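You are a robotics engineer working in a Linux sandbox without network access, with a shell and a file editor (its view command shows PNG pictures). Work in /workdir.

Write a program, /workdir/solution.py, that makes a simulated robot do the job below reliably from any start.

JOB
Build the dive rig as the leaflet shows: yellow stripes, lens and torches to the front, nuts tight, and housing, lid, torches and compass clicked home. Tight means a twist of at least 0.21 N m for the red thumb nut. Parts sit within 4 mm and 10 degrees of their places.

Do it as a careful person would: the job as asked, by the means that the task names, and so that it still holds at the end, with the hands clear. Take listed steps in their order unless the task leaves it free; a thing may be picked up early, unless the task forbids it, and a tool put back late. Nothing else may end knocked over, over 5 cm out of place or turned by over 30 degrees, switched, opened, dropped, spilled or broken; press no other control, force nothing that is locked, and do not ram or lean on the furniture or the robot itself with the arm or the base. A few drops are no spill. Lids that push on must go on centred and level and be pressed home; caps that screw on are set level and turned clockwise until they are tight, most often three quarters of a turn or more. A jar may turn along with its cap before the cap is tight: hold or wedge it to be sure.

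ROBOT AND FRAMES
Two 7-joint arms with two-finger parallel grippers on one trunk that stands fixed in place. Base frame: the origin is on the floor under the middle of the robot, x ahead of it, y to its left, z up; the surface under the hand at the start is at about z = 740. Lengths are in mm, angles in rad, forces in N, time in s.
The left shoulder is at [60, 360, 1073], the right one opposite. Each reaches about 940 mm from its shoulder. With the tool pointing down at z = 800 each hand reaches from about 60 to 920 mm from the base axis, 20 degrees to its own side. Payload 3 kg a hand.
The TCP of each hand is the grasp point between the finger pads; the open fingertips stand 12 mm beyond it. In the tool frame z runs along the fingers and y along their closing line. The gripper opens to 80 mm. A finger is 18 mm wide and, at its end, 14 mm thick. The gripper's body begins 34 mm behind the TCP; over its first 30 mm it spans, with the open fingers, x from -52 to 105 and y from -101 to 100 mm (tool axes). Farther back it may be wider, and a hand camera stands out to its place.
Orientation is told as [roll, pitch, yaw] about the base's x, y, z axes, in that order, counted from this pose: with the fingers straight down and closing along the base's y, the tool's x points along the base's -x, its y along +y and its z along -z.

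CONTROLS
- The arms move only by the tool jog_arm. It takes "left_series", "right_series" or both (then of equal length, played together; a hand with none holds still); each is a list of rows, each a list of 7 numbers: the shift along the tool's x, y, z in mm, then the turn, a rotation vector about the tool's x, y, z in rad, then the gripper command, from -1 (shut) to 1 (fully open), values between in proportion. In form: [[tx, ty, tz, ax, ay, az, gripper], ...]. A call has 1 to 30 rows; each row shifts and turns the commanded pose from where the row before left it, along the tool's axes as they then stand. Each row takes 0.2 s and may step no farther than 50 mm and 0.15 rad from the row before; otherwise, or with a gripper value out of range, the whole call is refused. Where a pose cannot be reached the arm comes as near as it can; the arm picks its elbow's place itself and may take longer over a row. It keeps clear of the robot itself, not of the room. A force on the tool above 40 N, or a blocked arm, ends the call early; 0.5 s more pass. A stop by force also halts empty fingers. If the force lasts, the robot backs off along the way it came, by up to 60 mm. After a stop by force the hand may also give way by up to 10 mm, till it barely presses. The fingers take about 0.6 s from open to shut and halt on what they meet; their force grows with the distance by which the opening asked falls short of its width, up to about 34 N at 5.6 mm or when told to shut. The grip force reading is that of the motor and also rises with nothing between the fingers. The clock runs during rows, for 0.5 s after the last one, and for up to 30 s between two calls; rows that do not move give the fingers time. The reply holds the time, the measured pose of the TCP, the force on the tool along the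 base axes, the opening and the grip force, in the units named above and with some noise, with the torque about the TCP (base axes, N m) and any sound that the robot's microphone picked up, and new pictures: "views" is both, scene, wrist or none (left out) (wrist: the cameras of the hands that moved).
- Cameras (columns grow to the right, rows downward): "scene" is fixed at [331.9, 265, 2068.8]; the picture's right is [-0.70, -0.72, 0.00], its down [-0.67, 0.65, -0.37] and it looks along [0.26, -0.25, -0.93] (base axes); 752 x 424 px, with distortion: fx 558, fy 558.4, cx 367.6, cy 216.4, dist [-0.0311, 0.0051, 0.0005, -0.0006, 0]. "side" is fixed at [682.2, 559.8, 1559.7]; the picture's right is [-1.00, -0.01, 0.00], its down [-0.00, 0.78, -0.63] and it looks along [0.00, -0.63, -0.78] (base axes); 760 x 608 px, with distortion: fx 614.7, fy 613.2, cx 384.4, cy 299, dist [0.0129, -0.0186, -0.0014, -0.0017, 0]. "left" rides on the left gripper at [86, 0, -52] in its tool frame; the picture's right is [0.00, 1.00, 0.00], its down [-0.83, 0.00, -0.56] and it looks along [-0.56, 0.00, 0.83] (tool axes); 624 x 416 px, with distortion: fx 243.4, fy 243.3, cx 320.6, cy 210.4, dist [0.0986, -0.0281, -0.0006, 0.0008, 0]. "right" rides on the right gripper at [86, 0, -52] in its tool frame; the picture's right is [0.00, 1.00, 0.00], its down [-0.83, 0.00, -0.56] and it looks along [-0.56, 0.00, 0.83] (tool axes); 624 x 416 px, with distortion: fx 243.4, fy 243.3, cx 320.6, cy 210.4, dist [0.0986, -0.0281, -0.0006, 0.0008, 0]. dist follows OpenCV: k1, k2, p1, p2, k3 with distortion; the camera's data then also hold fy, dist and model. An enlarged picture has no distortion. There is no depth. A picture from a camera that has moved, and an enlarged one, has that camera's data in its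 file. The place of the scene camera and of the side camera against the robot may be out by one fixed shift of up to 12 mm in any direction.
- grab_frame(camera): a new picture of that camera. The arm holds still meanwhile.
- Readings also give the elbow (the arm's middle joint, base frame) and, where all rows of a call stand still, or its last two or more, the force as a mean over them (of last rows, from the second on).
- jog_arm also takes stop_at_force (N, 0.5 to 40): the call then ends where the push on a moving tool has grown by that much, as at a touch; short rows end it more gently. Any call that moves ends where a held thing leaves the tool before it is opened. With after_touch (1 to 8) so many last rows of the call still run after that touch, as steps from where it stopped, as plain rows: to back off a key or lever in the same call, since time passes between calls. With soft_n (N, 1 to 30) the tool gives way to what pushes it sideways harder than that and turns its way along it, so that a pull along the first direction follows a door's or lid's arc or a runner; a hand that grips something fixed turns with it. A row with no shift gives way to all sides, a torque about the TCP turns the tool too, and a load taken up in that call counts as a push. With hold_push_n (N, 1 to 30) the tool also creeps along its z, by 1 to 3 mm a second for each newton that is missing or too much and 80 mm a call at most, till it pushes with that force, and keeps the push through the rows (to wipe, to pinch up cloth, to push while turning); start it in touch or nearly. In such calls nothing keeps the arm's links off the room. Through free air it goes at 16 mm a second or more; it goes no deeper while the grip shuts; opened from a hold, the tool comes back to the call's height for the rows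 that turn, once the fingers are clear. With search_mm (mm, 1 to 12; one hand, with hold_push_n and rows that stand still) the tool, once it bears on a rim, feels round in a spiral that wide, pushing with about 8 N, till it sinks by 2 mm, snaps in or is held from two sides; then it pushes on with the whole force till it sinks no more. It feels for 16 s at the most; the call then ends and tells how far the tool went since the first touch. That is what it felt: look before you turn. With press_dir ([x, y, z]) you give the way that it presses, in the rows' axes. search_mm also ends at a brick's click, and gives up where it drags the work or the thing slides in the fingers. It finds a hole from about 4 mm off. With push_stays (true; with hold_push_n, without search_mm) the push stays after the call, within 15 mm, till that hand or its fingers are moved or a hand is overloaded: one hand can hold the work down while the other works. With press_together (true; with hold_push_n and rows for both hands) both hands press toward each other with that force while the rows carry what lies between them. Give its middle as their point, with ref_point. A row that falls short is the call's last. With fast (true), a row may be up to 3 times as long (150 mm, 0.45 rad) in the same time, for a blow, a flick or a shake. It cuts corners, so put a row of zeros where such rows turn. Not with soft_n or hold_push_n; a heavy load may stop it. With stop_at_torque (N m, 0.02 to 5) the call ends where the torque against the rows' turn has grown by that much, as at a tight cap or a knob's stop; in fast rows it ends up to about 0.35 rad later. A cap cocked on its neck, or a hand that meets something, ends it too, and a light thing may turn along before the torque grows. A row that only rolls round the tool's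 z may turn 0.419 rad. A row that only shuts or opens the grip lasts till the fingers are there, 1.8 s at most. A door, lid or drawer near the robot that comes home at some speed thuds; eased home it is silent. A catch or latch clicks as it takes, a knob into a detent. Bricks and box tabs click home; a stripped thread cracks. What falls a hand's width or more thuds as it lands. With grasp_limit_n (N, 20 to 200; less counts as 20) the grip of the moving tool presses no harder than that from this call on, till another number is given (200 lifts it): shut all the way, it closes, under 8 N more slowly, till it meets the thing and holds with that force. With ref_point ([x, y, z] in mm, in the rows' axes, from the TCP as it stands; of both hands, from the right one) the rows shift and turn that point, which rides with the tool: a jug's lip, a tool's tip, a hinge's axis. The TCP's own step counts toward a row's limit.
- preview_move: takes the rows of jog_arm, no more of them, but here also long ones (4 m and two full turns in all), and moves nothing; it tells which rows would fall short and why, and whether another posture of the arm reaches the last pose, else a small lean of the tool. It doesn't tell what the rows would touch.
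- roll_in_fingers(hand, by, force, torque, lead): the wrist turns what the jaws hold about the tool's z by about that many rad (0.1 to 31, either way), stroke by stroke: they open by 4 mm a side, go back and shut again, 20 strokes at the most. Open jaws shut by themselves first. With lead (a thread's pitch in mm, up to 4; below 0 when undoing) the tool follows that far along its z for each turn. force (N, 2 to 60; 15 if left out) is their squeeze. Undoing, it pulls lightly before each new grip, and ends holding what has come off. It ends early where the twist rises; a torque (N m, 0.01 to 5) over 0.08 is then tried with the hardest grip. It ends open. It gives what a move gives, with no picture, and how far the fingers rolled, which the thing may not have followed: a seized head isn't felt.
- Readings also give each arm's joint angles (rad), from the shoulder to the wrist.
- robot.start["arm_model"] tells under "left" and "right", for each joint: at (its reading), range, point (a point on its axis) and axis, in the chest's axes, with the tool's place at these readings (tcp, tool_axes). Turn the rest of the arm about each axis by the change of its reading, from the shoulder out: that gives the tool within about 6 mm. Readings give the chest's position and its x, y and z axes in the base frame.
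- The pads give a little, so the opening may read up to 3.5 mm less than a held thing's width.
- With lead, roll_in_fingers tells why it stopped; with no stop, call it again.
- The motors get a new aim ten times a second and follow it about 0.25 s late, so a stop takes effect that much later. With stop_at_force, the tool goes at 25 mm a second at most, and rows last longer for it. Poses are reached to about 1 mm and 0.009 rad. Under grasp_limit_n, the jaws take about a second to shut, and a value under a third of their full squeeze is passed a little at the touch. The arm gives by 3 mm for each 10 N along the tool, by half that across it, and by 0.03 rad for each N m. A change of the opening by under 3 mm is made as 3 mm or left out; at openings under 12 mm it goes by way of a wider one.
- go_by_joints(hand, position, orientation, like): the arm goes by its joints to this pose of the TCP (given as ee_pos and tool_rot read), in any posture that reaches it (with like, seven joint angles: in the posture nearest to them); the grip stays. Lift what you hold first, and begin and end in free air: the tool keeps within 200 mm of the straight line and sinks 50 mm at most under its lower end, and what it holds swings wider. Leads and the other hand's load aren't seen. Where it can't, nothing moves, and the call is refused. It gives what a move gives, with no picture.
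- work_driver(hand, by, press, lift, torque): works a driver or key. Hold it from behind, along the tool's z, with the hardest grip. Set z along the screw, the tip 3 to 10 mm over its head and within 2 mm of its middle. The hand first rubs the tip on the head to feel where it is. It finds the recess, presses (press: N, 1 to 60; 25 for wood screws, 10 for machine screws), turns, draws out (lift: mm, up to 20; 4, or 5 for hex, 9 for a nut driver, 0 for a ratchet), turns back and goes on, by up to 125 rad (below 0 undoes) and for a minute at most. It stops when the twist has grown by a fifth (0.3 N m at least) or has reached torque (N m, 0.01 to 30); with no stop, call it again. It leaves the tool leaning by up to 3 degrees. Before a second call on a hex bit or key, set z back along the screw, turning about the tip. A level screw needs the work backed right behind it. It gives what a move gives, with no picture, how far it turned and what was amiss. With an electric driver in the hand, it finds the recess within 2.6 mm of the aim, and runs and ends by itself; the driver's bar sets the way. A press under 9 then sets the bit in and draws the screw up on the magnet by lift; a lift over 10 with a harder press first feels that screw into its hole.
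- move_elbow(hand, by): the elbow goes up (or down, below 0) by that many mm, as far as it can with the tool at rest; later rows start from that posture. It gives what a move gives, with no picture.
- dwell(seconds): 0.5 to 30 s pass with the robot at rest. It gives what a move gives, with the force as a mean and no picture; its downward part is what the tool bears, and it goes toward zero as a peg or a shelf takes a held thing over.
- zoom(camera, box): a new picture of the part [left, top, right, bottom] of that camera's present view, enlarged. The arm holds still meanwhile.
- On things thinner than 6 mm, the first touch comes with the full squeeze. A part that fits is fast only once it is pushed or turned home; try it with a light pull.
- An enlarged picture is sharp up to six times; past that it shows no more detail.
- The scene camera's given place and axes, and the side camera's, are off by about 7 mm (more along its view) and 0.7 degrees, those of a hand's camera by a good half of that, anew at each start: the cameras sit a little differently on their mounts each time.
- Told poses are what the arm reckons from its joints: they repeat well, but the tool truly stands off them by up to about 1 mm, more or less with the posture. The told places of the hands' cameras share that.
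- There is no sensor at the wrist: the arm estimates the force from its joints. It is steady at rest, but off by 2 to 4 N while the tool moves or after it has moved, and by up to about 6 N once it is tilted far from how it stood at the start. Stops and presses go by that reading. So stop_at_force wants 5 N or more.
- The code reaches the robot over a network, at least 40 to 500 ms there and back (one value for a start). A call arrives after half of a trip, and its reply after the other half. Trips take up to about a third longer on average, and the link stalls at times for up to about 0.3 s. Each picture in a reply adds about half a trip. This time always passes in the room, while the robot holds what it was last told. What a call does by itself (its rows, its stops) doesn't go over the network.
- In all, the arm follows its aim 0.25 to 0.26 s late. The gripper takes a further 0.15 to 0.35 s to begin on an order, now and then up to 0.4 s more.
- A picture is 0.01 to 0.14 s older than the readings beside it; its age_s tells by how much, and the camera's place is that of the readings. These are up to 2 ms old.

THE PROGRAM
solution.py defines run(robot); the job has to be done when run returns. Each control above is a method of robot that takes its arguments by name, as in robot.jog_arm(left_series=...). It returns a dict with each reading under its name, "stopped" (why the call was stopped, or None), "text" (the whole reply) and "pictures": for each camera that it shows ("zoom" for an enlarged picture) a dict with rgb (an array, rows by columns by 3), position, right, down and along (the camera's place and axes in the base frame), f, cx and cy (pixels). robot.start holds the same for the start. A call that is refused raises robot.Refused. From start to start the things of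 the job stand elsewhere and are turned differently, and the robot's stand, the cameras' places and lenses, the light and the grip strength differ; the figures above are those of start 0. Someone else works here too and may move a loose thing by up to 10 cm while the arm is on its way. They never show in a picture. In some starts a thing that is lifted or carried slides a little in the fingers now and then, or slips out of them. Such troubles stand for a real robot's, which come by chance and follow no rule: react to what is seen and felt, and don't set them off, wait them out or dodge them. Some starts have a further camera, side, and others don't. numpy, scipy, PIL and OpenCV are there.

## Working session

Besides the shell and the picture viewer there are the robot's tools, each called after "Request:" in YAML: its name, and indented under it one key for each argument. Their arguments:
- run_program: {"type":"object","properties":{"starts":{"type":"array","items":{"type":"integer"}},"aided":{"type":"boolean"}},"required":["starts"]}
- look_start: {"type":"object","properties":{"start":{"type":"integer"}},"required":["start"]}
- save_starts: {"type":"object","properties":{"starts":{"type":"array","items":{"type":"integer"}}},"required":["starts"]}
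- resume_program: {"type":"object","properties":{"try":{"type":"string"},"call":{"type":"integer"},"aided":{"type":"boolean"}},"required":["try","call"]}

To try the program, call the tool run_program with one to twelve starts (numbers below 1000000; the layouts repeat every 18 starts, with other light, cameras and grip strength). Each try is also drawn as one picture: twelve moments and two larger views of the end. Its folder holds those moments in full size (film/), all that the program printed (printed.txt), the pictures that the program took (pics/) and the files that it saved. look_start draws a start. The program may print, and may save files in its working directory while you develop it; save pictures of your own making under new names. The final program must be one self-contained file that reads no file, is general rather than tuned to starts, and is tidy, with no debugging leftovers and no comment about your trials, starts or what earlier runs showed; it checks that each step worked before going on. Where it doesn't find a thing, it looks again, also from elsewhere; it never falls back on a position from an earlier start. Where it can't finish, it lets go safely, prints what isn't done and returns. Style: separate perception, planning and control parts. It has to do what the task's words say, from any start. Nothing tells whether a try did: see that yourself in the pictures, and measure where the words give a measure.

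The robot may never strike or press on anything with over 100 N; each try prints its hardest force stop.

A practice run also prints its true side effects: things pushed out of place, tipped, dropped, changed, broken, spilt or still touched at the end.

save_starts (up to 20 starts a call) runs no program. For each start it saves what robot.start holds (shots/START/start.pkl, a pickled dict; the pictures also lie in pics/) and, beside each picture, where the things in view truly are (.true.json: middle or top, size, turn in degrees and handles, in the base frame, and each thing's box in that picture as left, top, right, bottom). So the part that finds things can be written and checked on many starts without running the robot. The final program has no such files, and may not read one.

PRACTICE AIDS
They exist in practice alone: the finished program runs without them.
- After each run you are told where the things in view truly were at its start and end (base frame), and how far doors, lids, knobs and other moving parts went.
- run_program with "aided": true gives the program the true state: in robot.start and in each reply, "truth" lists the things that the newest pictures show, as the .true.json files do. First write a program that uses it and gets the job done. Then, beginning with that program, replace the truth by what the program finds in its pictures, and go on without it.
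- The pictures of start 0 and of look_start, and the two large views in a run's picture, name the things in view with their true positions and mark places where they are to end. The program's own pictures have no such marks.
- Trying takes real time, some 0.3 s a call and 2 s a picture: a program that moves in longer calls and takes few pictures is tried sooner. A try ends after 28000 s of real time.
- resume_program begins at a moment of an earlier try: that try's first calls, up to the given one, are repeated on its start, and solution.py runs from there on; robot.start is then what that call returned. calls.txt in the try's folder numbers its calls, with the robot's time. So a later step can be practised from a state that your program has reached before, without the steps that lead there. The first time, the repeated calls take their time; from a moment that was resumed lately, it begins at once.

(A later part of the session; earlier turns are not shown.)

View /workdir/tmp/m1.png

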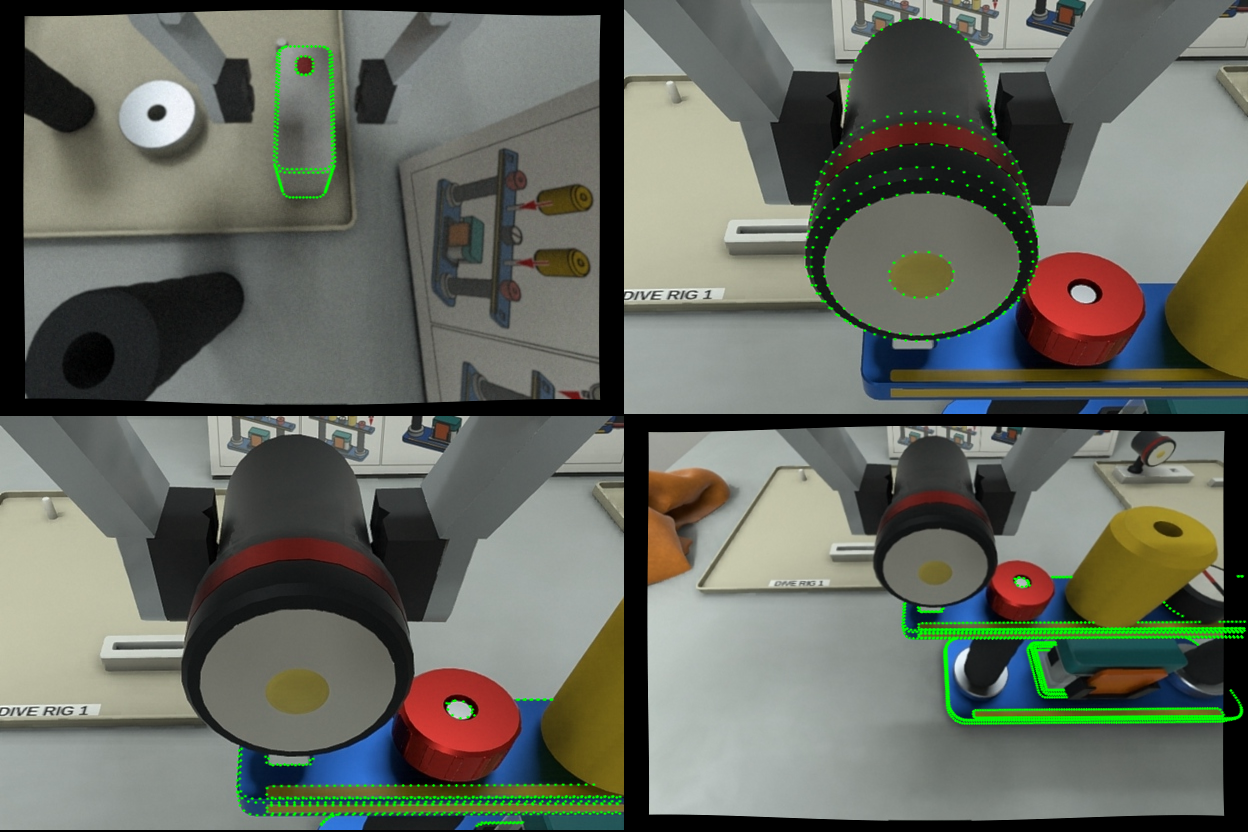

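```bash
cd /workdir; wc -l src/*.py; ls tmp | head -100; nproc; free -g
```

```text
   12 src/00_head.py
   81 src/10_geometry.py
  152 src/20_shapes.py
   79 src/21_parts.py
   66 src/22_hand.py
   26 src/23_kinds.py
  209 src/30_view.py
  130 src/31_fit.py
  123 src/32_find.py
  218 src/33_scene.py
  128 src/40_reach.py
  193 src/41_grasps.py
   37 src/42_steps.py
  181 src/50_arm.py
  428 src/60_job.py
 2063 total
a.txt
b.txt
ba.pkl
base_exp.py
build.py
cal0.pkl
cal0b.pkl
dev.py
dims.py
exp2.py
fx.pkl
hooks.py
m1.png
m2.png
mont.py
scene0.pkl
scene1.pkl
scene11.pkl
scene12.pkl
scene14.pkl
scene16.pkl
scene17.pkl
scene2.pkl
scene4.pkl
scene8.pkl
scene9.pkl
src_017
src_019
t1.py
t10.py
t11.py
t12.py
t13.py
t14.py
t15.py
t16.py
t17.py
t18.py
t19.py
t2.py
t20.py
t21.py
t22.py
t23.py
t24.py
t25.py
t26.py
t27.py
t3.py
t4.py
t5.py
t6.py
t7.py
t8.py
t9.py
tr.sh
truth.py
v.py
x_drops.py
x_once.py
2
               total        used        free      shared  buff/cache   available
Mem:               3           0           3           0           0           3
Swap:              0           0           0
```

```bash
cd /workdir; cat src/00_head.py src/10_geometry.py src/20_shapes.py src/21_parts.py
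```

```text
"""Builds the dive rig of the leaflet with a two-armed robot."""

from dataclasses import dataclass, field
from functools import cached_property, lru_cache
from itertools import product

import cv2
import numpy as np
from numpy import pi
from numpy.linalg import inv, norm
from scipy.ndimage import gaussian_filter1d
from scipy.spatial.transform import Rotation
# ----------------------------------------------------------------------------
# Geometry: poses are 4 x 4 matrices, lengths are mm
# ----------------------------------------------------------------------------

UP = np.array([0.0, 0.0, 1.0])
TOOL_DOWN = np.diag([-1.0, 1.0, -1.0, 1.0])


def pose(x=0.0, y=0.0, z=0.0, yaw=0.0, pitch=0.0, roll=0.0):
    T = np.eye(4)
    T[:3, :3] = Rotation.from_euler("xyz", [roll, pitch, yaw]).as_matrix()
    T[:3, 3] = x, y, z
    return T


def twist(step):
    """The pose for a shift (first three numbers) and a rotation vector."""
    T = np.eye(4)
    T[:3, :3] = cv2.Rodrigues(np.array(step[3:6], float))[0]
    T[:3, 3] = step[:3]
    return T


def apply(T, points):
    return np.asarray(points, float) @ T[:3, :3].T + T[:3, 3]


def shifted(T, by):
    out = T.copy()
    out[:3, 3] += by
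    return out


def raised(T, by):
    return shifted(T, by * UP)


def placed(T, position):
    out = T.copy()
    out[:3, 3] = position
    return out


def nudged(T, step):
    """T shifted, and turned about its own origin, along the outer axes."""
    return placed(twist(step) @ T, T[:3, 3] + step[:3])


def turn_between(A, B):
    """The rotation vector, in the outer axes, that turns A into B."""
    return Rotation.from_matrix(B[:3, :3] @ A[:3, :3].T).as_rotvec()


def blend(A, B, share):
    return nudged(A, share * np.r_[B[:3, 3] - A[:3, 3], turn_between(A, B)])


def gap_between(A, B):
    return float(norm(A[:3, 3] - B[:3, 3]))


def heading(T):
    return float(np.arctan2(T[1, 0], T[0, 0]))


def lean(T):
    return float(np.arccos(np.clip(T[2, 2], -1, 1)))


def wrap(angle):
    return (angle + pi) % (2 * pi) - pi


def unit(v):
    return v / np.maximum(norm(v, axis=-1, keepdims=True), 1e-9)


def box_distance(points, centre, half):
    """Signed distance from points to an upright box."""
    d = np.abs(points - centre) - half
    return norm(np.maximum(d, 0), axis=-1) + np.minimum(d.max(axis=-1), 0)
# ----------------------------------------------------------------------------
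# Shapes: every thing is a union of profiles swept round a rectangle
# ----------------------------------------------------------------------------

COLOURS = ("any", "clear", "steel", "white", "black", "blue", "yellow", "red",
           "orange", "teal", "beige")
ANY, CLEAR, STEEL, WHITE, BLACK, BLUE, YELLOW, RED, ORANGE, TEAL, BEIGE = range(11)


@dataclass
class Solid:
    """A profile of (radius, height) points, swept round a rectangle's outline.

    The profile runs up the outer wall. With a core of zero the solid is round.
    ends is "caps", "loop" (a tube) or "hole" (a pocket in another solid).
    """
    colour: object
    profile: list
    core: tuple = (0.0, 0.0)
    at: np.ndarray = field(default_factory=pose)
    ends: str = "caps"


def slab(colour, size, z, corner=0.3, bevel=0.0, at=None):
    """A block from height z[0] to z[1] with round corners and bevelled rims."""
    low, high = z
    profile = [(corner, low), (corner, high)]
    if bevel:
        profile = [(corner - bevel, low), (corner, low + bevel),
                   (corner, high - bevel), (corner - bevel, high)]
    return Solid(colour, profile, (size[0] / 2 - corner, size[1] / 2 - corner),
                 pose() if at is None else at)


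def outline(core, radius, steps=8):
    """The corners of a rounded rectangle, and the outward way of each side."""
    corner = max(radius, 0.0)
    half = np.maximum(np.array(core) + radius - corner, 0.0)
    angle = (np.arange(4)[:, None] + np.linspace(0, 1, steps + 1)) * pi / 2
    signs = np.repeat([[1, 1], [-1, 1], [-1, -1], [1, -1]], steps + 1, axis=0)
    angle = angle.ravel()
    points = signs * half + corner * np.c_[np.cos(angle), np.sin(angle)]
    middle = (angle + np.r_[angle[1:], 2 * pi]) / 2
    return points, np.c_[np.cos(middle), np.sin(middle)]


def along_ring(points, spacing):
    """Evenly spaced points on a closed line, with the side each lies on."""
    sides = np.roll(points, -1, axis=0) - points
    ends = np.r_[0, np.cumsum(norm(sides, axis=1))]
    count = max(int(round(ends[-1] / spacing)), 8)
    s = (np.arange(count) + 0.5) * ends[-1] / count
    side = np.clip(np.searchsorted(ends, s) - 1, 0, len(points) - 1)
    return points[side] + unit(sides[side]) * (s - ends[side])[:, None], side


class Shape:
    """Sample points of a thing's edges and surface, and its triangles."""

    def __init__(self, solids, spacing=2.0):
        self.solids = solids
        edges, surface, triangles = [], [], []
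        for number, solid in enumerate(solids):
            self._sweep(number, solid, spacing, edges, surface, triangles)
        (self.edge, self.tangent, self.left, self.right, self.edge_colours,
         self.crease, self.tag) = (np.concatenate(c) for c in zip(*edges))
        self.surface, self.normal, self.colour = (np.concatenate(c) for c in zip(*surface))
        self.triangles, self.facing, self.opaque = (np.concatenate(c) for c in zip(*triangles))
        self.low, self.high = self.edge.min(axis=0), self.edge.max(axis=0)
        self.middle = (self.low + self.high) / 2
        self.radius = float(norm(self.edge - self.middle, axis=1).max())
        self.skin = np.concatenate([self.edge, self.surface])
        self.shell = np.concatenate([self.edge[self.crease], self.surface])
        self._drop_covered_surface()

    @staticmethod
    def _sweep(number, solid, spacing, edges, surface, triangles):
        profile = [tuple(map(float, p)) for p in solid.profile]
        inner = -min(solid.core)
        if solid.ends == "caps":
            profile = [(inner, profile[0][1])] + profile + [(inner, profile[-1][1])]
        elif solid.ends == "loop":
            profile = profile + profile[:1]
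        else:
            profile = [(profile[0][0] + 0.3, profile[0][1])] + profile
        count = len(profile) - 1
        colours = np.broadcast_to(solid.colour, count)
        R = solid.at[:3, :3]
        way = outline(solid.core, 1.0)[1]

        def ring(radius, z):
            flat = outline(solid.core, radius)[0]
            return apply(solid.at, np.c_[flat, np.full(len(flat), z)])

        def add_edges(points, tangent, left, right, pair, crease, index):
            n = len(points)
            edges.append((points, unit(tangent), left, right, np.tile(pair, (n, 1)),
                          np.full(n, crease), np.tile([number, index], (n, 1))))

        rings = [ring(*p) for p in profile]
        steps = np.diff(profile, axis=0)
        flat = unit(np.c_[steps[:, 1], -steps[:, 0]])
        normals = [np.c_[way * n[0], np.full(len(way), n[1])] @ R.T for n in flat]
        for j in range(count):
            a, b, length = rings[j], rings[j + 1], norm(steps[j])
            a2, b2 = np.roll(a, -1, axis=0), np.roll(b, -1, axis=0)
            if solid.ends != "hole":
                faces = np.concatenate([np.stack([a, a2, b2], 1), np.stack([a, b2, b], 1)])
                keep = norm(np.cross(faces[:, 1] - faces[:, 0], faces[:, 2] - faces[:, 0]), axis=1) > 1e-6
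                triangles.append((faces[keep], np.tile(normals[j], (2, 1))[keep],
                                  np.full(keep.sum(), colours[j] != CLEAR)))
                rows = max(int(round(length / (1.6 * spacing))), int(length > 1.8))
                for share in (np.arange(rows) + 0.5) / max(rows, 1):
                    points, side = along_ring(ring(*(profile[j] + share * steps[j])), 1.6 * spacing)
                    surface.append((points, normals[j][side], np.full(len(side), colours[j])))
                rows = int(round(length / spacing)) if abs(flat[j, 0]) > 0.3 else 0
                for share in (np.arange(rows) + 0.5) / max(rows, 1):
                    add_edges(a + share * (b - a), b - a, np.roll(normals[j], 1, axis=0),
                              normals[j], [colours[j]] * 2, False, -1)
            if j > 0 or solid.ends == "loop":
                crease = flat[j] @ flat[j - 1] < 0.9 or colours[j] != colours[j - 1]
                points, side = along_ring(a, spacing)
                add_edges(points, (a2 - a)[side], normals[j][side], normals[j - 1][side],
                          [colours[j], colours[j - 1]], crease, j - (solid.ends != "loop"))

    def _drop_covered_surface(self):
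        """Leave out surface points that lie under a stripe or in another solid."""
        keep = np.ones(len(self.surface), bool)
        for solid in self.solids:
            radius, z = np.array(solid.profile, float).T
            if solid.ends == "loop":
                continue
            local = apply(inv(solid.at), self.surface + 0.05 * self.normal)
            out = box_distance(local[:, :2], 0, np.array(solid.core)) - radius.min()
            top = z.max() + (0.5 if solid.ends == "hole" else 0)
            keep &= ~((out < 0) & (local[:, 2] > z.min()) & (local[:, 2] < top))
        self.surface, self.normal, self.colour = self.surface[keep], self.normal[keep], self.colour[keep]


class Wire:
    """Straight edges, each a (start, end, colour to its right), seen from one side."""

    def __init__(self, lines, facing):
        counts = [max(int(norm(b - a) / 0.8), 4) for a, b, _ in lines]
        self.edge = np.concatenate([np.linspace(a, b, n) for (a, b, _), n in zip(lines, counts)])
        self.tangent = np.repeat([unit(b - a) for a, b, _ in lines], counts, axis=0)
        self.edge_colours = np.repeat([(ANY, colour) for _, _, colour in lines], counts, axis=0)
        self.left = self.right = np.tile(facing, (len(self.edge), 1))
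        self.crease = np.ones(len(self.edge), bool)
        self.surface = self.normal = self.facing = np.zeros((0, 3))
        self.triangles, self.opaque = np.zeros((0, 3, 3)), np.zeros(0, bool)
        self.colour, self.middle, self.radius = np.zeros(0, int), np.zeros(3), 0.0


# The things of the job. Each stands on z = 0, its length along x, its front to -y.

TABLE = 740.0
TRAY_FLOOR = 4.0
POST, PIN, SOCKET = 92.0, 46.0, 134.0
FORWARD = pose(roll=pi / 2)


def both(x):
    return pose(-x), pose(x)


def tube(colour, outer, inner, height, bevel):
    return Solid(colour, [(outer - bevel, 0), (outer, bevel), (outer, height - bevel),
                          (outer - bevel, height), (inner, height), (inner, 0)], ends="loop")


def hole(radius, top, bottom, at=pose(), core=(0.0, 0.0)):
    return Solid(ANY, [(radius + 0.8, top), (radius, top - 0.8), (radius, bottom)], core, at, "hole")


def tray(length, depth):
    return Solid(BEIGE, [(7, 0), (7, 10), (4.5, 10), (4.5, TRAY_FLOOR)], (length / 2 - 7, depth / 2 - 7))


SOLIDS = {
    "base": [
        slab(BLUE, (240, 76), (0.5, 12), 14.5, 0.6),
        slab(YELLOW, (200, 6), (11.9, 12.2), 2, at=pose(y=-33)),
        Solid(BLACK, [(5, 12), (5, 19), (4, 20), (2, 20), (0.8, 18.5), (0.8, 12)], (38, 19),
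              pose(y=4), "loop"),
        *[Solid(STEEL, [(5, 12), (5, 115.5), (4, 116.5), (4, 130), (3, 131.2)], at=T) for T in both(POST)]],
    "housing": [
        Solid(CLEAR, [(5, 0), (5, 37.4), (4.4, 38), (1.5, 38), (0.6, 37.2), (0.6, 4)], (33, 14), ends="loop"),
        *[slab(BLACK, (8.8, 9.2), (10.3, 35.8), at=T @ pose(y=-23.6)) for T in both(22.5)],
        slab(BLACK, (36.2, 9.2), (10.3, 12.7), at=pose(y=-23.6)),
        *[slab(BLACK, (1, 12), (22, 37), 0.2, at=T) for T in both(37.6)]],
    "camera": [
        slab(WHITE, (64, 26), (0, 44), 5.3, 1.2),
        slab(RED, (10, 8), (43.9, 44.3), 3.4, at=pose(20)),
        slab(BLACK, (25.8, 25.8), (12.9, 13.3), 4, at=pose(z=24) @ FORWARD),
        slab(BLACK, (52, 31), (-13.2, -12.9), at=pose(z=22.5) @ FORWARD)],
    "lid": [slab(TEAL, (76, 38), (0, 16), 5.4, 1.2), hole(0.6, 0, -12, pose(roll=pi), (33, 14))],
    "filter": [slab(ORANGE, (44, 40), (-2, 2), 4, at=pose(z=20) @ FORWARD)],
    "weight": [tube(STEEL, 23, 5.7, 12, 1)],
    "grip": [tube(BLACK, 14.8, 5.9, 84, 1.0)],
    "bar": [
        slab(BLUE, (296, 35.8), (0, 8), 5, 0.7),
        slab(YELLOW, (280, 3.6), (7.9, 8.2), 1, at=pose(y=-15.2)),
        slab(YELLOW, (280, 4.2), (17.8, 18.1), 1, at=pose(z=4) @ FORWARD),
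        *[Solid(STEEL, [(4, 8), (4, 33.5), (2.5, 35)], at=T) for T in both(PIN)],
        *[hole(5.8, 8, 0, T) for T in both(POST)],
        *[hole(1, 8, 0, T, (4.7, 4.7)) for T in both(SOCKET)],
        hole(12, 8, 3)],
    "nut": [Solid(RED, [(9.6, 0), (9.6, 3), (14.9, 5), (14.9, 14.8), (13.9, 16), (4.2, 16), (4.2, 0)],
                  ends="loop")],
    "compass": [
        Solid([BLACK] * 6 + [WHITE], [(10.5, 0), (10.5, 5), (14.9, 5), (14.9, 18), (13.9, 19), (12, 19)]),
        slab(RED, (2.4, 10), (18.9, 19.2), at=pose(y=5)),
        slab(BLACK, (2.4, 10), (18.9, 19.2), at=pose(y=-5))],
    "float": [tube(YELLOW, 17.9, 4.7, 44, 3)],
    "torch": [
        Solid([BLACK] * 5 + [RED, BLACK, BLACK, BLACK, WHITE, YELLOW],
              [(12.8, -28), (14.9, -26), (14.9, 9), (17.9, 14), (17.9, 17), (17.9, 22), (17.9, 27),
               (16.9, 28), (15, 28), (5, 28)], at=pose(z=44) @ FORWARD),
        Solid(BLACK, [(10.8, 8), (10.8, 12), (6.8, 15), (6.8, 30)]),
        slab(STEEL, (10, 10), (0, 8))],
    "first tray": [
        tray(228, 288),
        slab(WHITE, (62, 22), (4, 16), 2, at=pose(62, -87)),
        *[Solid(WHITE, [(3.5, 4), (3.5, 20), (2, 21.5)], at=pose(x, 105)) for x in (-56, 0)]],
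    "second tray": [
        tray(228, 298),
        slab(WHITE, (116, 36), (4, 16), 3, at=pose(-38, 97)),
        *[slab(WHITE, (52, 10), (4, 14), at=pose(72, y)) for y in (71, -69)]],
    "leaflet": [slab(WHITE, (421, 3), (0, 297), at=pose(roll=-0.5))],
}
```

```bash
cd /workdir; cat src/22_hand.py src/23_kinds.py src/30_view.py src/31_fit.py
```

```text
# The hand, in the tool frame.

CAMERA_MOUNT = pose(86.4, 0, -52, yaw=pi / 2, roll=-0.5975)

# Edges of the pad and of the link of one finger, with y from the pad's face.
FINGER_EDGES = np.array([
    [[8.64, 1.57, 10.30], [8.74, 8.37, 10.36]], [[9.49, 9.35, 8.54], [9.60, 9.35, -4.76]],
    [[7.85, 7.93, -5.84], [-6.15, 7.91, -5.87]], [[-7.88, 7.42, -5.49], [-7.77, 0.93, -5.37]],
    [[-8.24, 0.17, -4.47], [-8.46, 0.16, 0.18]], [[9.74, 16.33, -7.01], [11.12, 27.14, -25.54]],
    [[9.84, 8.91, -7.50], [10.80, 16.09, -19.86]], [[-8.28, 8.72, -7.16], [-9.02, 14.29, -16.92]]])
PAD_EDGES = 5


def finger_wire(opening):
    lines = []
    for number, (a, b) in enumerate(FINGER_EDGES + [0, opening / 2, 0]):
        colour = BLACK if number < PAD_EDGES else ANY
        lines += [(a, b, colour), (b * [1, -1, 1], a * [1, -1, 1], colour)]
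    return Wire(lines, [1.0, 0.0, -1.0])


def finger_solids(opening):
    """Pad, link and carrier of both fingers."""
    solids = []
    for side in (pose(), pose(yaw=pi)):
        face = side @ pose(y=opening / 2)
        solids += [slab(ANY, (18.4, 14.6), (-4.8, 12), at=face @ pose(y=7.1)),
                   slab(ANY, (19, 8), (-26, 1), at=face @ pose(y=11.7, z=-3.5, roll=0.535)),
                   slab(ANY, (20, 16), (-36, -21), at=face @ pose(y=23))]
    return solids


@lru_cache(maxsize=None)
def finger_shape(opening):
    return Shape(finger_solids(opening), spacing=20)


# Palm, its thick middle, plug, camera, the camera's bracket, flange and wrist.
HAND_SOLIDS = [
    slab(ANY, (40, 203), (-100, -34), 8), slab(ANY, (64, 130), (-110, -62), 25),
    slab(ANY, (34, 38), (-82, -42), at=pose(-35)), slab(ANY, (35, 28), (-72, -34), at=pose(87.5)),
    slab(ANY, (70, 28), (-110, -58), at=pose(50)), slab(ANY, (96, 96), (-170, -110), 48),
    slab(ANY, (120, 120), (-280, -170), 60)]


@lru_cache(maxsize=None)
def hand_points():
    return np.concatenate([Shape(HAND_SOLIDS[:5], 3.2).shell, Shape(HAND_SOLIDS[5:], 5.0).shell])


@lru_cache(maxsize=None)
def finger_points(opening):
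    return Shape(finger_solids(opening), 2.0).shell


def distance_to(solids, points):
    """The least distance from points to solids of upright walls."""
    least = np.inf
    for solid in solids:
        radius, z = np.array(solid.profile, float).T
        local = apply(inv(solid.at), points)
        out = box_distance(local[:, :2], 0, np.array(solid.core)) - radius.max()
        least = min(least, box_distance(np.c_[out, local[:, 2]], [-1e3, z.mean()], [1e3, np.ptp(z) / 2]).min())
    return least


@dataclass(eq=False)
class Kind:
    """A kind of thing: how many there are, and what it is known by.

    turns is the number of headings at which it looks the same (0: it is round);
    foot is its height over the tray's floor where a holder carries it.
    """
    name: str
    count: int
    key: int
    turns: int = 1
    foot: float = 0.0

    @cached_property
    def shape(self):
        return Shape(SOLIDS[self.name], 2.0 if self.count else 4.0)


KINDS = {kind.name: kind for kind in (
    Kind("first tray", 0, BEIGE), Kind("second tray", 0, BEIGE), Kind("leaflet", 0, WHITE),
    Kind("base", 1, BLUE), Kind("bar", 1, BLUE, foot=7), Kind("float", 2, YELLOW, 0),
    Kind("nut", 2, RED, 0), Kind("lid", 1, TEAL, 2), Kind("filter", 1, ORANGE, 2, foot=2),
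    Kind("torch", 2, RED, foot=4), Kind("camera", 1, RED), Kind("grip", 2, BLACK, 0),
    Kind("compass", 1, BLACK), Kind("housing", 1, BLACK), Kind("weight", 2, STEEL, 0))}
# ----------------------------------------------------------------------------
# Perception: pictures
# ----------------------------------------------------------------------------

# Hue (degrees), its tolerance, and the least saturation of the coloured parts.
HUES = {BLUE: (217, 13, 0.42), YELLOW: (46, 9, 0.42), RED: (1, 8, 0.42),
        ORANGE: (21, 7, 0.45), TEAL: (185, 13, 0.32)}


def ramp(value, zero, one):
    return np.clip((value - zero) / (one - zero), 0, 1)


class View:
    """A picture, with the place and lens of its camera."""

    def __init__(self, picture, place=None, grey=None):
        self.rgb = np.asarray(picture["rgb"])
        self.pose = place
        self.focal = np.array([picture["f"], picture.get("fy", picture["f"])], float)
        self.centre = np.array([picture["cx"], picture["cy"]], float)
        self.grey = np.percentile(self.rgb[::4, ::4], 70, axis=(0, 1)) if grey is None else grey
        self.size = np.array(self.rgb.shape[1::-1])
        self.blockers = []
        if picture.get("dist") is not None:
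            K = np.array([[self.focal[0], 0, self.centre[0]],
                          [0, self.focal[1], self.centre[1]], [0, 0, 1]])
            self.rgb = cv2.undistort(self.rgb, K, np.array(picture["dist"], float))

    def pixels(self, local):
        """Where points, given in the camera's frame, show in the picture."""
        return local[..., :2] / np.maximum(local[..., 2:], 1.0) * self.focal + self.centre

    def project(self, points):
        return self.pixels(apply(inv(self.pose), points))

    def inside(self, uv, margin=3):
        return ((uv > margin) & (uv < self.size - 1 - margin)).all(axis=-1)

    def on_plane(self, uv, z):
        """The points at height z that show at these pixels."""
        rays = np.c_[(uv - self.centre) / self.focal, np.ones(len(uv))] @ self.pose[:3, :3].T
        reach = (z - self.pose[2, 3]) / np.minimum(rays[:, 2], -1e-3)
        return self.pose[:3, 3] + rays * reach[:, None]

    @cached_property
    def balanced(self):
        """The picture, smoothed and scaled so that the table top is grey 1."""
        return cv2.GaussianBlur(self.rgb.astype(np.float32), (0, 0), 0.7) / self.grey.astype(np.float32)

    @cached_property
    def tone(self):
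        """Brightness on a scale on which dark and light edges count alike."""
        return np.sqrt(self.balanced + np.float32(0.04))

    @cached_property
    def colours(self):
        """For each pixel and each of COLOURS, how well they match (0 to 1)."""
        hue, sat, value = cv2.split(cv2.cvtColor(self.balanced, cv2.COLOR_RGB2HSV))
        out = np.ones(hue.shape + (len(COLOURS),), np.float32)
        for colour, (middle, width, least) in HUES.items():
            off = np.abs((hue - middle + 180) % 360 - 180)
            out[..., colour] = (ramp(off, 1.5 * width, width) * ramp(sat, least - 0.15, least)
                                * ramp(value * sat, 0.04, 0.09))
        dull = ramp(value * sat, 0.36, 0.24)
        out[..., BLACK] = ramp(value, 0.65, 0.48) * ramp(value * sat, 0.15, 0.09)
        out[..., WHITE] = dull * ramp(value, 0.5, 0.75)
        out[..., STEEL] = out[..., CLEAR] = dull * ramp(value, 0.25, 0.45)
        warm = ramp(np.abs(hue - 42), 25, 15)
        out[..., BEIGE] = warm * ramp(sat, 0.06, 0.1) * ramp(sat, 0.4, 0.3) * ramp(value, 0.3, 0.5)
        return out

    def lookup(self, image, uv, *layer):
        col = np.clip(np.rint(uv[..., 0]).astype(int), 0, self.size[0] - 1)
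        row = np.clip(np.rint(uv[..., 1]).astype(int), 0, self.size[1] - 1)
        return image[(row, col, *layer)]

    def match(self, uv, colour):
        """How well the pixels at uv match the colours that are expected there."""
        return self.lookup(self.colours, uv, colour)

    def covered(self, things, margin=2):
        """A mask of the pixels that the hand or these (shape, pose) pairs cover."""
        mask = np.zeros(self.rgb.shape[:2], np.uint8)
        for shape, T in list(things) + self.blockers:
            faces = apply(inv(self.pose) @ T, shape.triangles[shape.opaque])
            corners = self.pixels(faces[faces[..., 2].min(axis=1) > 5])
            for face in np.rint(corners[self.inside(corners, -150).any(axis=1)]).astype(np.int32):
                cv2.fillConvexPoly(mask, face, 1)
        return cv2.dilate(mask, np.ones((2 * margin + 1,) * 2, np.uint8)) > 0


def hidden(points, blockers, slack=1.5):
    """Which points (camera frame) lie behind one of the (shape, pose, glass) blockers."""
    out = np.zeros(len(points), bool)
    if not len(points):
        return out
    depth = np.maximum(points[:, 2], 1.0)
    uv = points[:, :2] / depth[:, None]
    low, high = uv.min(axis=0), uv.max(axis=0)
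    for shape, T, see_through in blockers:
        middle = apply(T, shape.middle)
        if middle[2] - shape.radius > depth.max() or middle[2] + shape.radius < 0:
            continue
        eye = inv(T)[:3, 3]
        front = np.einsum("ij,ij->i", shape.facing, eye - shape.triangles[:, 0]) > 0
        faces = apply(T, shape.triangles[front & (shape.opaque | (not see_through))])
        faces = faces[faces[..., 2].max(axis=1) > 5]
        flat = faces[..., :2] / np.maximum(faces[..., 2:], 1.0)
        behind = faces[..., 2:].min(axis=1) < 1
        lo, hi = np.where(behind, -np.inf, flat.min(axis=1)), np.where(behind, np.inf, flat.max(axis=1))
        near = ((hi > low) & (lo < high)).all(axis=1)
        faces, lo, hi = faces[near], lo[near], hi[near]
        i, k = np.nonzero((uv[:, :1] > lo[:, 0]) & (uv[:, :1] < hi[:, 0])
                          & (uv[:, 1:] > lo[:, 1]) & (uv[:, 1:] < hi[:, 1]))
        sides = np.cross(faces[:, [1, 2, 0]], faces[:, [2, 0, 1]])
        sides /= np.einsum("ij,ij->i", sides[:, 0], faces[:, 0])[:, None, None] + 1e-18
        weights = np.einsum("ijk,ik->ij", sides[k], points[i])
        out[i[(weights > 0).all(axis=1) & (weights.sum(axis=1) * (1 - slack / depth[i]) > 1)]] = True
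    return out


def thinned(indices, most):
    if len(indices) <= most:
        return indices
    return indices[np.linspace(0, len(indices) - 1, most).astype(int)]


class Sighting:
    """The edges and surface of a shape that a view should show at a pose.

    The pose leads from the shape to the camera; blockers are (shape, pose)
    pairs, likewise in the camera's frame.
    """

    def __init__(self, view, shape, T, blockers=(), most=700):
        self.view, self.shape, self.T = view, shape, T
        self.blockers = [(shape, T, False)] + [(s, P, True) for s, P in blockers]
        self.eye = inv(T)[:3, 3]
        ray = self.eye - shape.edge
        left = np.einsum("ij,ij->i", shape.left, ray) > 0
        right = np.einsum("ij,ij->i", shape.right, ray) > 0
        chosen = np.flatnonzero((left != right) | (left & shape.crease))
        chosen = thinned(chosen, 3 * most)
        self.in_picture = float(view.inside(view.pixels(apply(T, shape.edge[chosen]))).mean())
        chosen = self._seen(shape.edge, chosen, most)
        self.index, self.points = chosen, shape.edge[chosen]
        self.uv = view.pixels(apply(T, self.points))
        ahead = view.pixels(apply(T, self.points + 0.1 * shape.tangent[chosen]))
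        self.along = unit(ahead - self.uv)
        self.across = np.c_[self.along[:, 1], -self.along[:, 0]]
        facing = np.c_[left[chosen], right[chosen]]
        self.sides = np.where(facing, shape.edge_colours[chosen], ANY)
        self.rim = facing[:, 0] != facing[:, 1]

    def _seen(self, points, chosen, most):
        local = apply(self.T, points[chosen])
        chosen = thinned(chosen[self.view.inside(self.view.pixels(local)) & (local[:, 2] > 10)], most)
        return chosen[~hidden(apply(self.T, points[chosen]), self.blockers)]

    def colour_matches(self):
        """For each colour that should show: how well it does, and at how many points."""
        shape, out = self.shape, []
        square = np.einsum("ij,ij->i", shape.normal, unit(self.eye - shape.surface)) > 0.25
        groups = [thinned(np.flatnonzero(square & (shape.colour == colour)), 120)
                  for colour in np.unique(shape.colour)]
        if groups:
            chosen = self._seen(shape.surface, np.concatenate(groups), 1000)
            colours = shape.colour[chosen]
            match = self.view.match(self.view.pixels(apply(self.T, shape.surface[chosen])), colours)
            out = [(match[colours == c].mean(), (colours == c).sum()) for c in np.unique(colours)]
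        return np.array(out).reshape(-1, 2)

    def scan(self, reach):
        """Look across each edge, reach pixels to either side, for edges in the picture.

        Leaves the steps at which they were found and their strength.
        """
        steps = np.arange(-reach - 2, reach + 3, dtype=np.float32)
        line = self.uv[:, None] + steps[None, :, None] * self.across[:, None]
        rows = []
        for side in (-2.0, -1.0, 0.0, 1.0, 2.0):
            at = (line + side * self.along[:, None]).astype(np.float32)
            rows.append(cv2.remap(self.view.tone, at[..., 0], at[..., 1], cv2.INTER_LINEAR,
                                  borderMode=cv2.BORDER_REPLICATE))
        mean = sum(rows) / 5
        slope = norm(mean[:, 2:] - mean[:, :-2], axis=2) / 2
        askew = norm(rows[3] - rows[1], axis=2)[:, 2:-2] / 2
        before, here, after = slope[:, :-2], slope[:, 1:-1], slope[:, 2:]
        peak = (here >= before) & (here > after)
        strength = peak * ramp(here, 0.004, 0.02) * ramp(here / (askew + 0.004), 1.0, 2.5)
        line = line[:, 2:-2]
        for side, sign in ((0, 2.0), (1, -2.0)):
            probe = line + sign * self.across[:, None]
            strength *= 0.3 + 0.7 * self.view.match(probe, self.sides[:, side, None])
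        self.strength = strength * self.view.inside(line)
        self.steps = steps[2:-2] + 0.5 * peak * (before - after) / (before - 2 * here + after - 1e-9)
        self.reach = reach

    def nearest(self, shift, width):
        """The picture's edge near each shifted model edge, and how sure it is."""
        off = self.steps - shift[:, None]
        weight = self.strength * np.exp(-0.5 * (off / width) ** 2)
        total = weight.sum(axis=1)
        return (weight * off).sum(axis=1) / (total + 1e-9), total / (total + 0.15)

    def shifts(self, T):
        """How far each edge moves across itself when the pose becomes T."""
        return np.einsum("ij,ij->i", self.view.pixels(apply(T, self.points)) - self.uv, self.across)
# ----------------------------------------------------------------------------
# Perception: fitting shapes to pictures
# ----------------------------------------------------------------------------

@dataclass
class Fit:
    """Fitted numbers, with the shares of edges and of colours that agree."""
    x: np.ndarray
    edges: float
    colours: float
    count: int
    in_picture: float
    spread: np.ndarray
    pose: np.ndarray = None

    @property
    def score(self):
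        return self.edges * self.colours

    @property
    def sure(self):
        """Whether the fit is good enough to tell a thing from anything else."""
        return self.count > 20 and self.score > (0.42 if self.count > 400 else 0.5)

    @property
    def holds(self):
        """Whether the fit is good enough for a thing that is expected there."""
        return self.edges > 0.42 and self.colours > 0.5 and self.count > 30


def best_of(fits):
    return max(fits, key=lambda result: result.score)


def coarse_step(sightings, slopes, x, sigma):
    """The best of many trial steps, from wide to narrow, for edges that move linearly."""
    rng = np.random.default_rng(0)
    chosen = [thinned(np.arange(len(s.uv)), 320 // len(sightings) + 20) for s in sightings]
    J = np.concatenate([slope[c] for slope, c in zip(slopes, chosen)]) * sigma
    strength = np.concatenate([s.strength[c] for s, c in zip(sightings, chosen)])
    reach, rows = sightings[0].reach, np.arange(len(J))
    best, scale = np.zeros((1, len(x))), 1.2
    swing = float(np.sqrt((J ** 2).sum(axis=1).mean()))
    while True:
        width = max(0.2 * scale * swing, 1.0)
        table = gaussian_filter1d(strength, width, axis=1, mode="constant") * width * 2.5
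        table = np.pad(np.minimum(table, 1), ((0, 0), (1, 1)))
        trials = np.r_[best, best[rng.integers(len(best), size=2000)]
                       + scale * rng.standard_normal((2000, len(x)))]
        column = np.clip(np.rint(trials @ J.T).astype(int) + reach + 1, 0, 2 * reach + 2)
        score = table[rows, column].mean(axis=1) - 0.002 * ((trials + x / sigma) ** 2).sum(axis=1)
        best = trials[np.argsort(-score)[:40]]
        if scale * swing < 1.5:
            return best[0] * sigma
        scale *= 0.55


def fit(layout, sigma, rounds=3, search=True):
    """The numbers at which shapes agree best with the edges in their pictures.

    layout(x) lists (view, shape, pose, blockers) as Sighting takes them; sigma
    tells how far each number may be from zero.
    """
    sigma = np.asarray(sigma, float)
    x = np.zeros(len(sigma))
    for turn in range(rounds):
        sightings = [Sighting(*entry) for entry in layout(x)]
        used = [k for k, s in enumerate(sightings) if len(s.uv) > 3]
        sightings = [sightings[k] for k in used]
        if not sightings:
            return Fit(x, 0.0, 0.0, 0, 0.0, sigma)
        probes = [layout(x + 0.01 * step) for step in np.diag(sigma)]
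        slopes = [np.column_stack([s.shifts(p[k][2]) for p in probes]) / (0.01 * sigma)
                  for k, s in zip(used, sightings)]
        J = np.concatenate(slopes)
        wide = search and turn < 2
        narrow = 1.0 if turn == 0 else 0.3
        swing = np.percentile(norm(J * sigma, axis=1), 80)
        for s in sightings:
            s.scan(int(np.clip(2.5 * narrow * swing, 7, 90)) if wide else 7)
        step = coarse_step(sightings, slopes, x * narrow, sigma * narrow) if wide else 0 * x
        for width in (2.0, 1.5, 1.2, 1.0, 1.0, 0.8, 0.8, 0.8):
            found = [s.nearest(slope @ step, width) for s, slope in zip(sightings, slopes)]
            off, weight = (np.concatenate(c) for c in zip(*found))
            H = J.T @ (J * weight[:, None]) + np.diag(4 / sigma ** 2)
            step = step + np.linalg.solve(H, J.T @ (weight * off) - 4 * (x + step) / sigma ** 2)
        x = x + step
    match, count = np.concatenate([s.colour_matches() for s in sightings]).T
    count = np.minimum(count, 15)
    return Fit(x, float(weight.mean() / 0.85), float(match @ count / max(count.sum(), 1)), len(weight),
               max(s.in_picture for s in sightings), 2 * np.sqrt(np.diag(np.linalg.inv(H))))


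def fit_pose(views, bodies, sigma, others=(), frame=None, **options):
    """Refine the pose of the first of some (shape, pose) bodies that move as one.

    sigma is given for shifts along and turns about the axes of frame (if left
    out, the first body's axes at its middle). others are bodies that may hide them.
    """
    shape, guess = bodies[0]
    frame = guess @ pose(*shape.middle) if frame is None else frame
    sigma = np.asarray(sigma, float)
    free = sigma > 0
    cameras = [inv(view.pose) for view in views]
    blockers = [[(s, C @ T) for s, T in list(others) + view.blockers] for view, C in zip(views, cameras)]

    def motion(x):
        step = np.zeros(6)
        step[free] = x
        return frame @ twist(step) @ inv(frame)

    def layout(x):
        entries = []
        for view, C, fixed in zip(views, cameras, blockers):
            moved = [(s, C @ motion(x) @ T) for s, T in bodies]
            entries += [(view, *body, fixed + moved[:k] + moved[k + 1:]) for k, body in enumerate(moved)]
        return entries

    result = fit(layout, sigma[free], **options)
    result.pose = motion(result.x) @ guess
    return result


def camera_mount(shots):
    """A hand camera's pose on its tool, from (view, opening) shots of the fingers."""
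    wires = [(view, finger_wire(opening)) for view, opening in shots]
    result = fit(lambda x: [(view, wire, inv(CAMERA_MOUNT @ twist(x)), []) for view, wire in wires],
                 [3, 3, 6, 0.008, 0.008, 0.008])
    TRACE("mount", result.x.round(3), result.edges)
    return CAMERA_MOUNT @ twist(result.x) if result.edges > 0.5 else None
```

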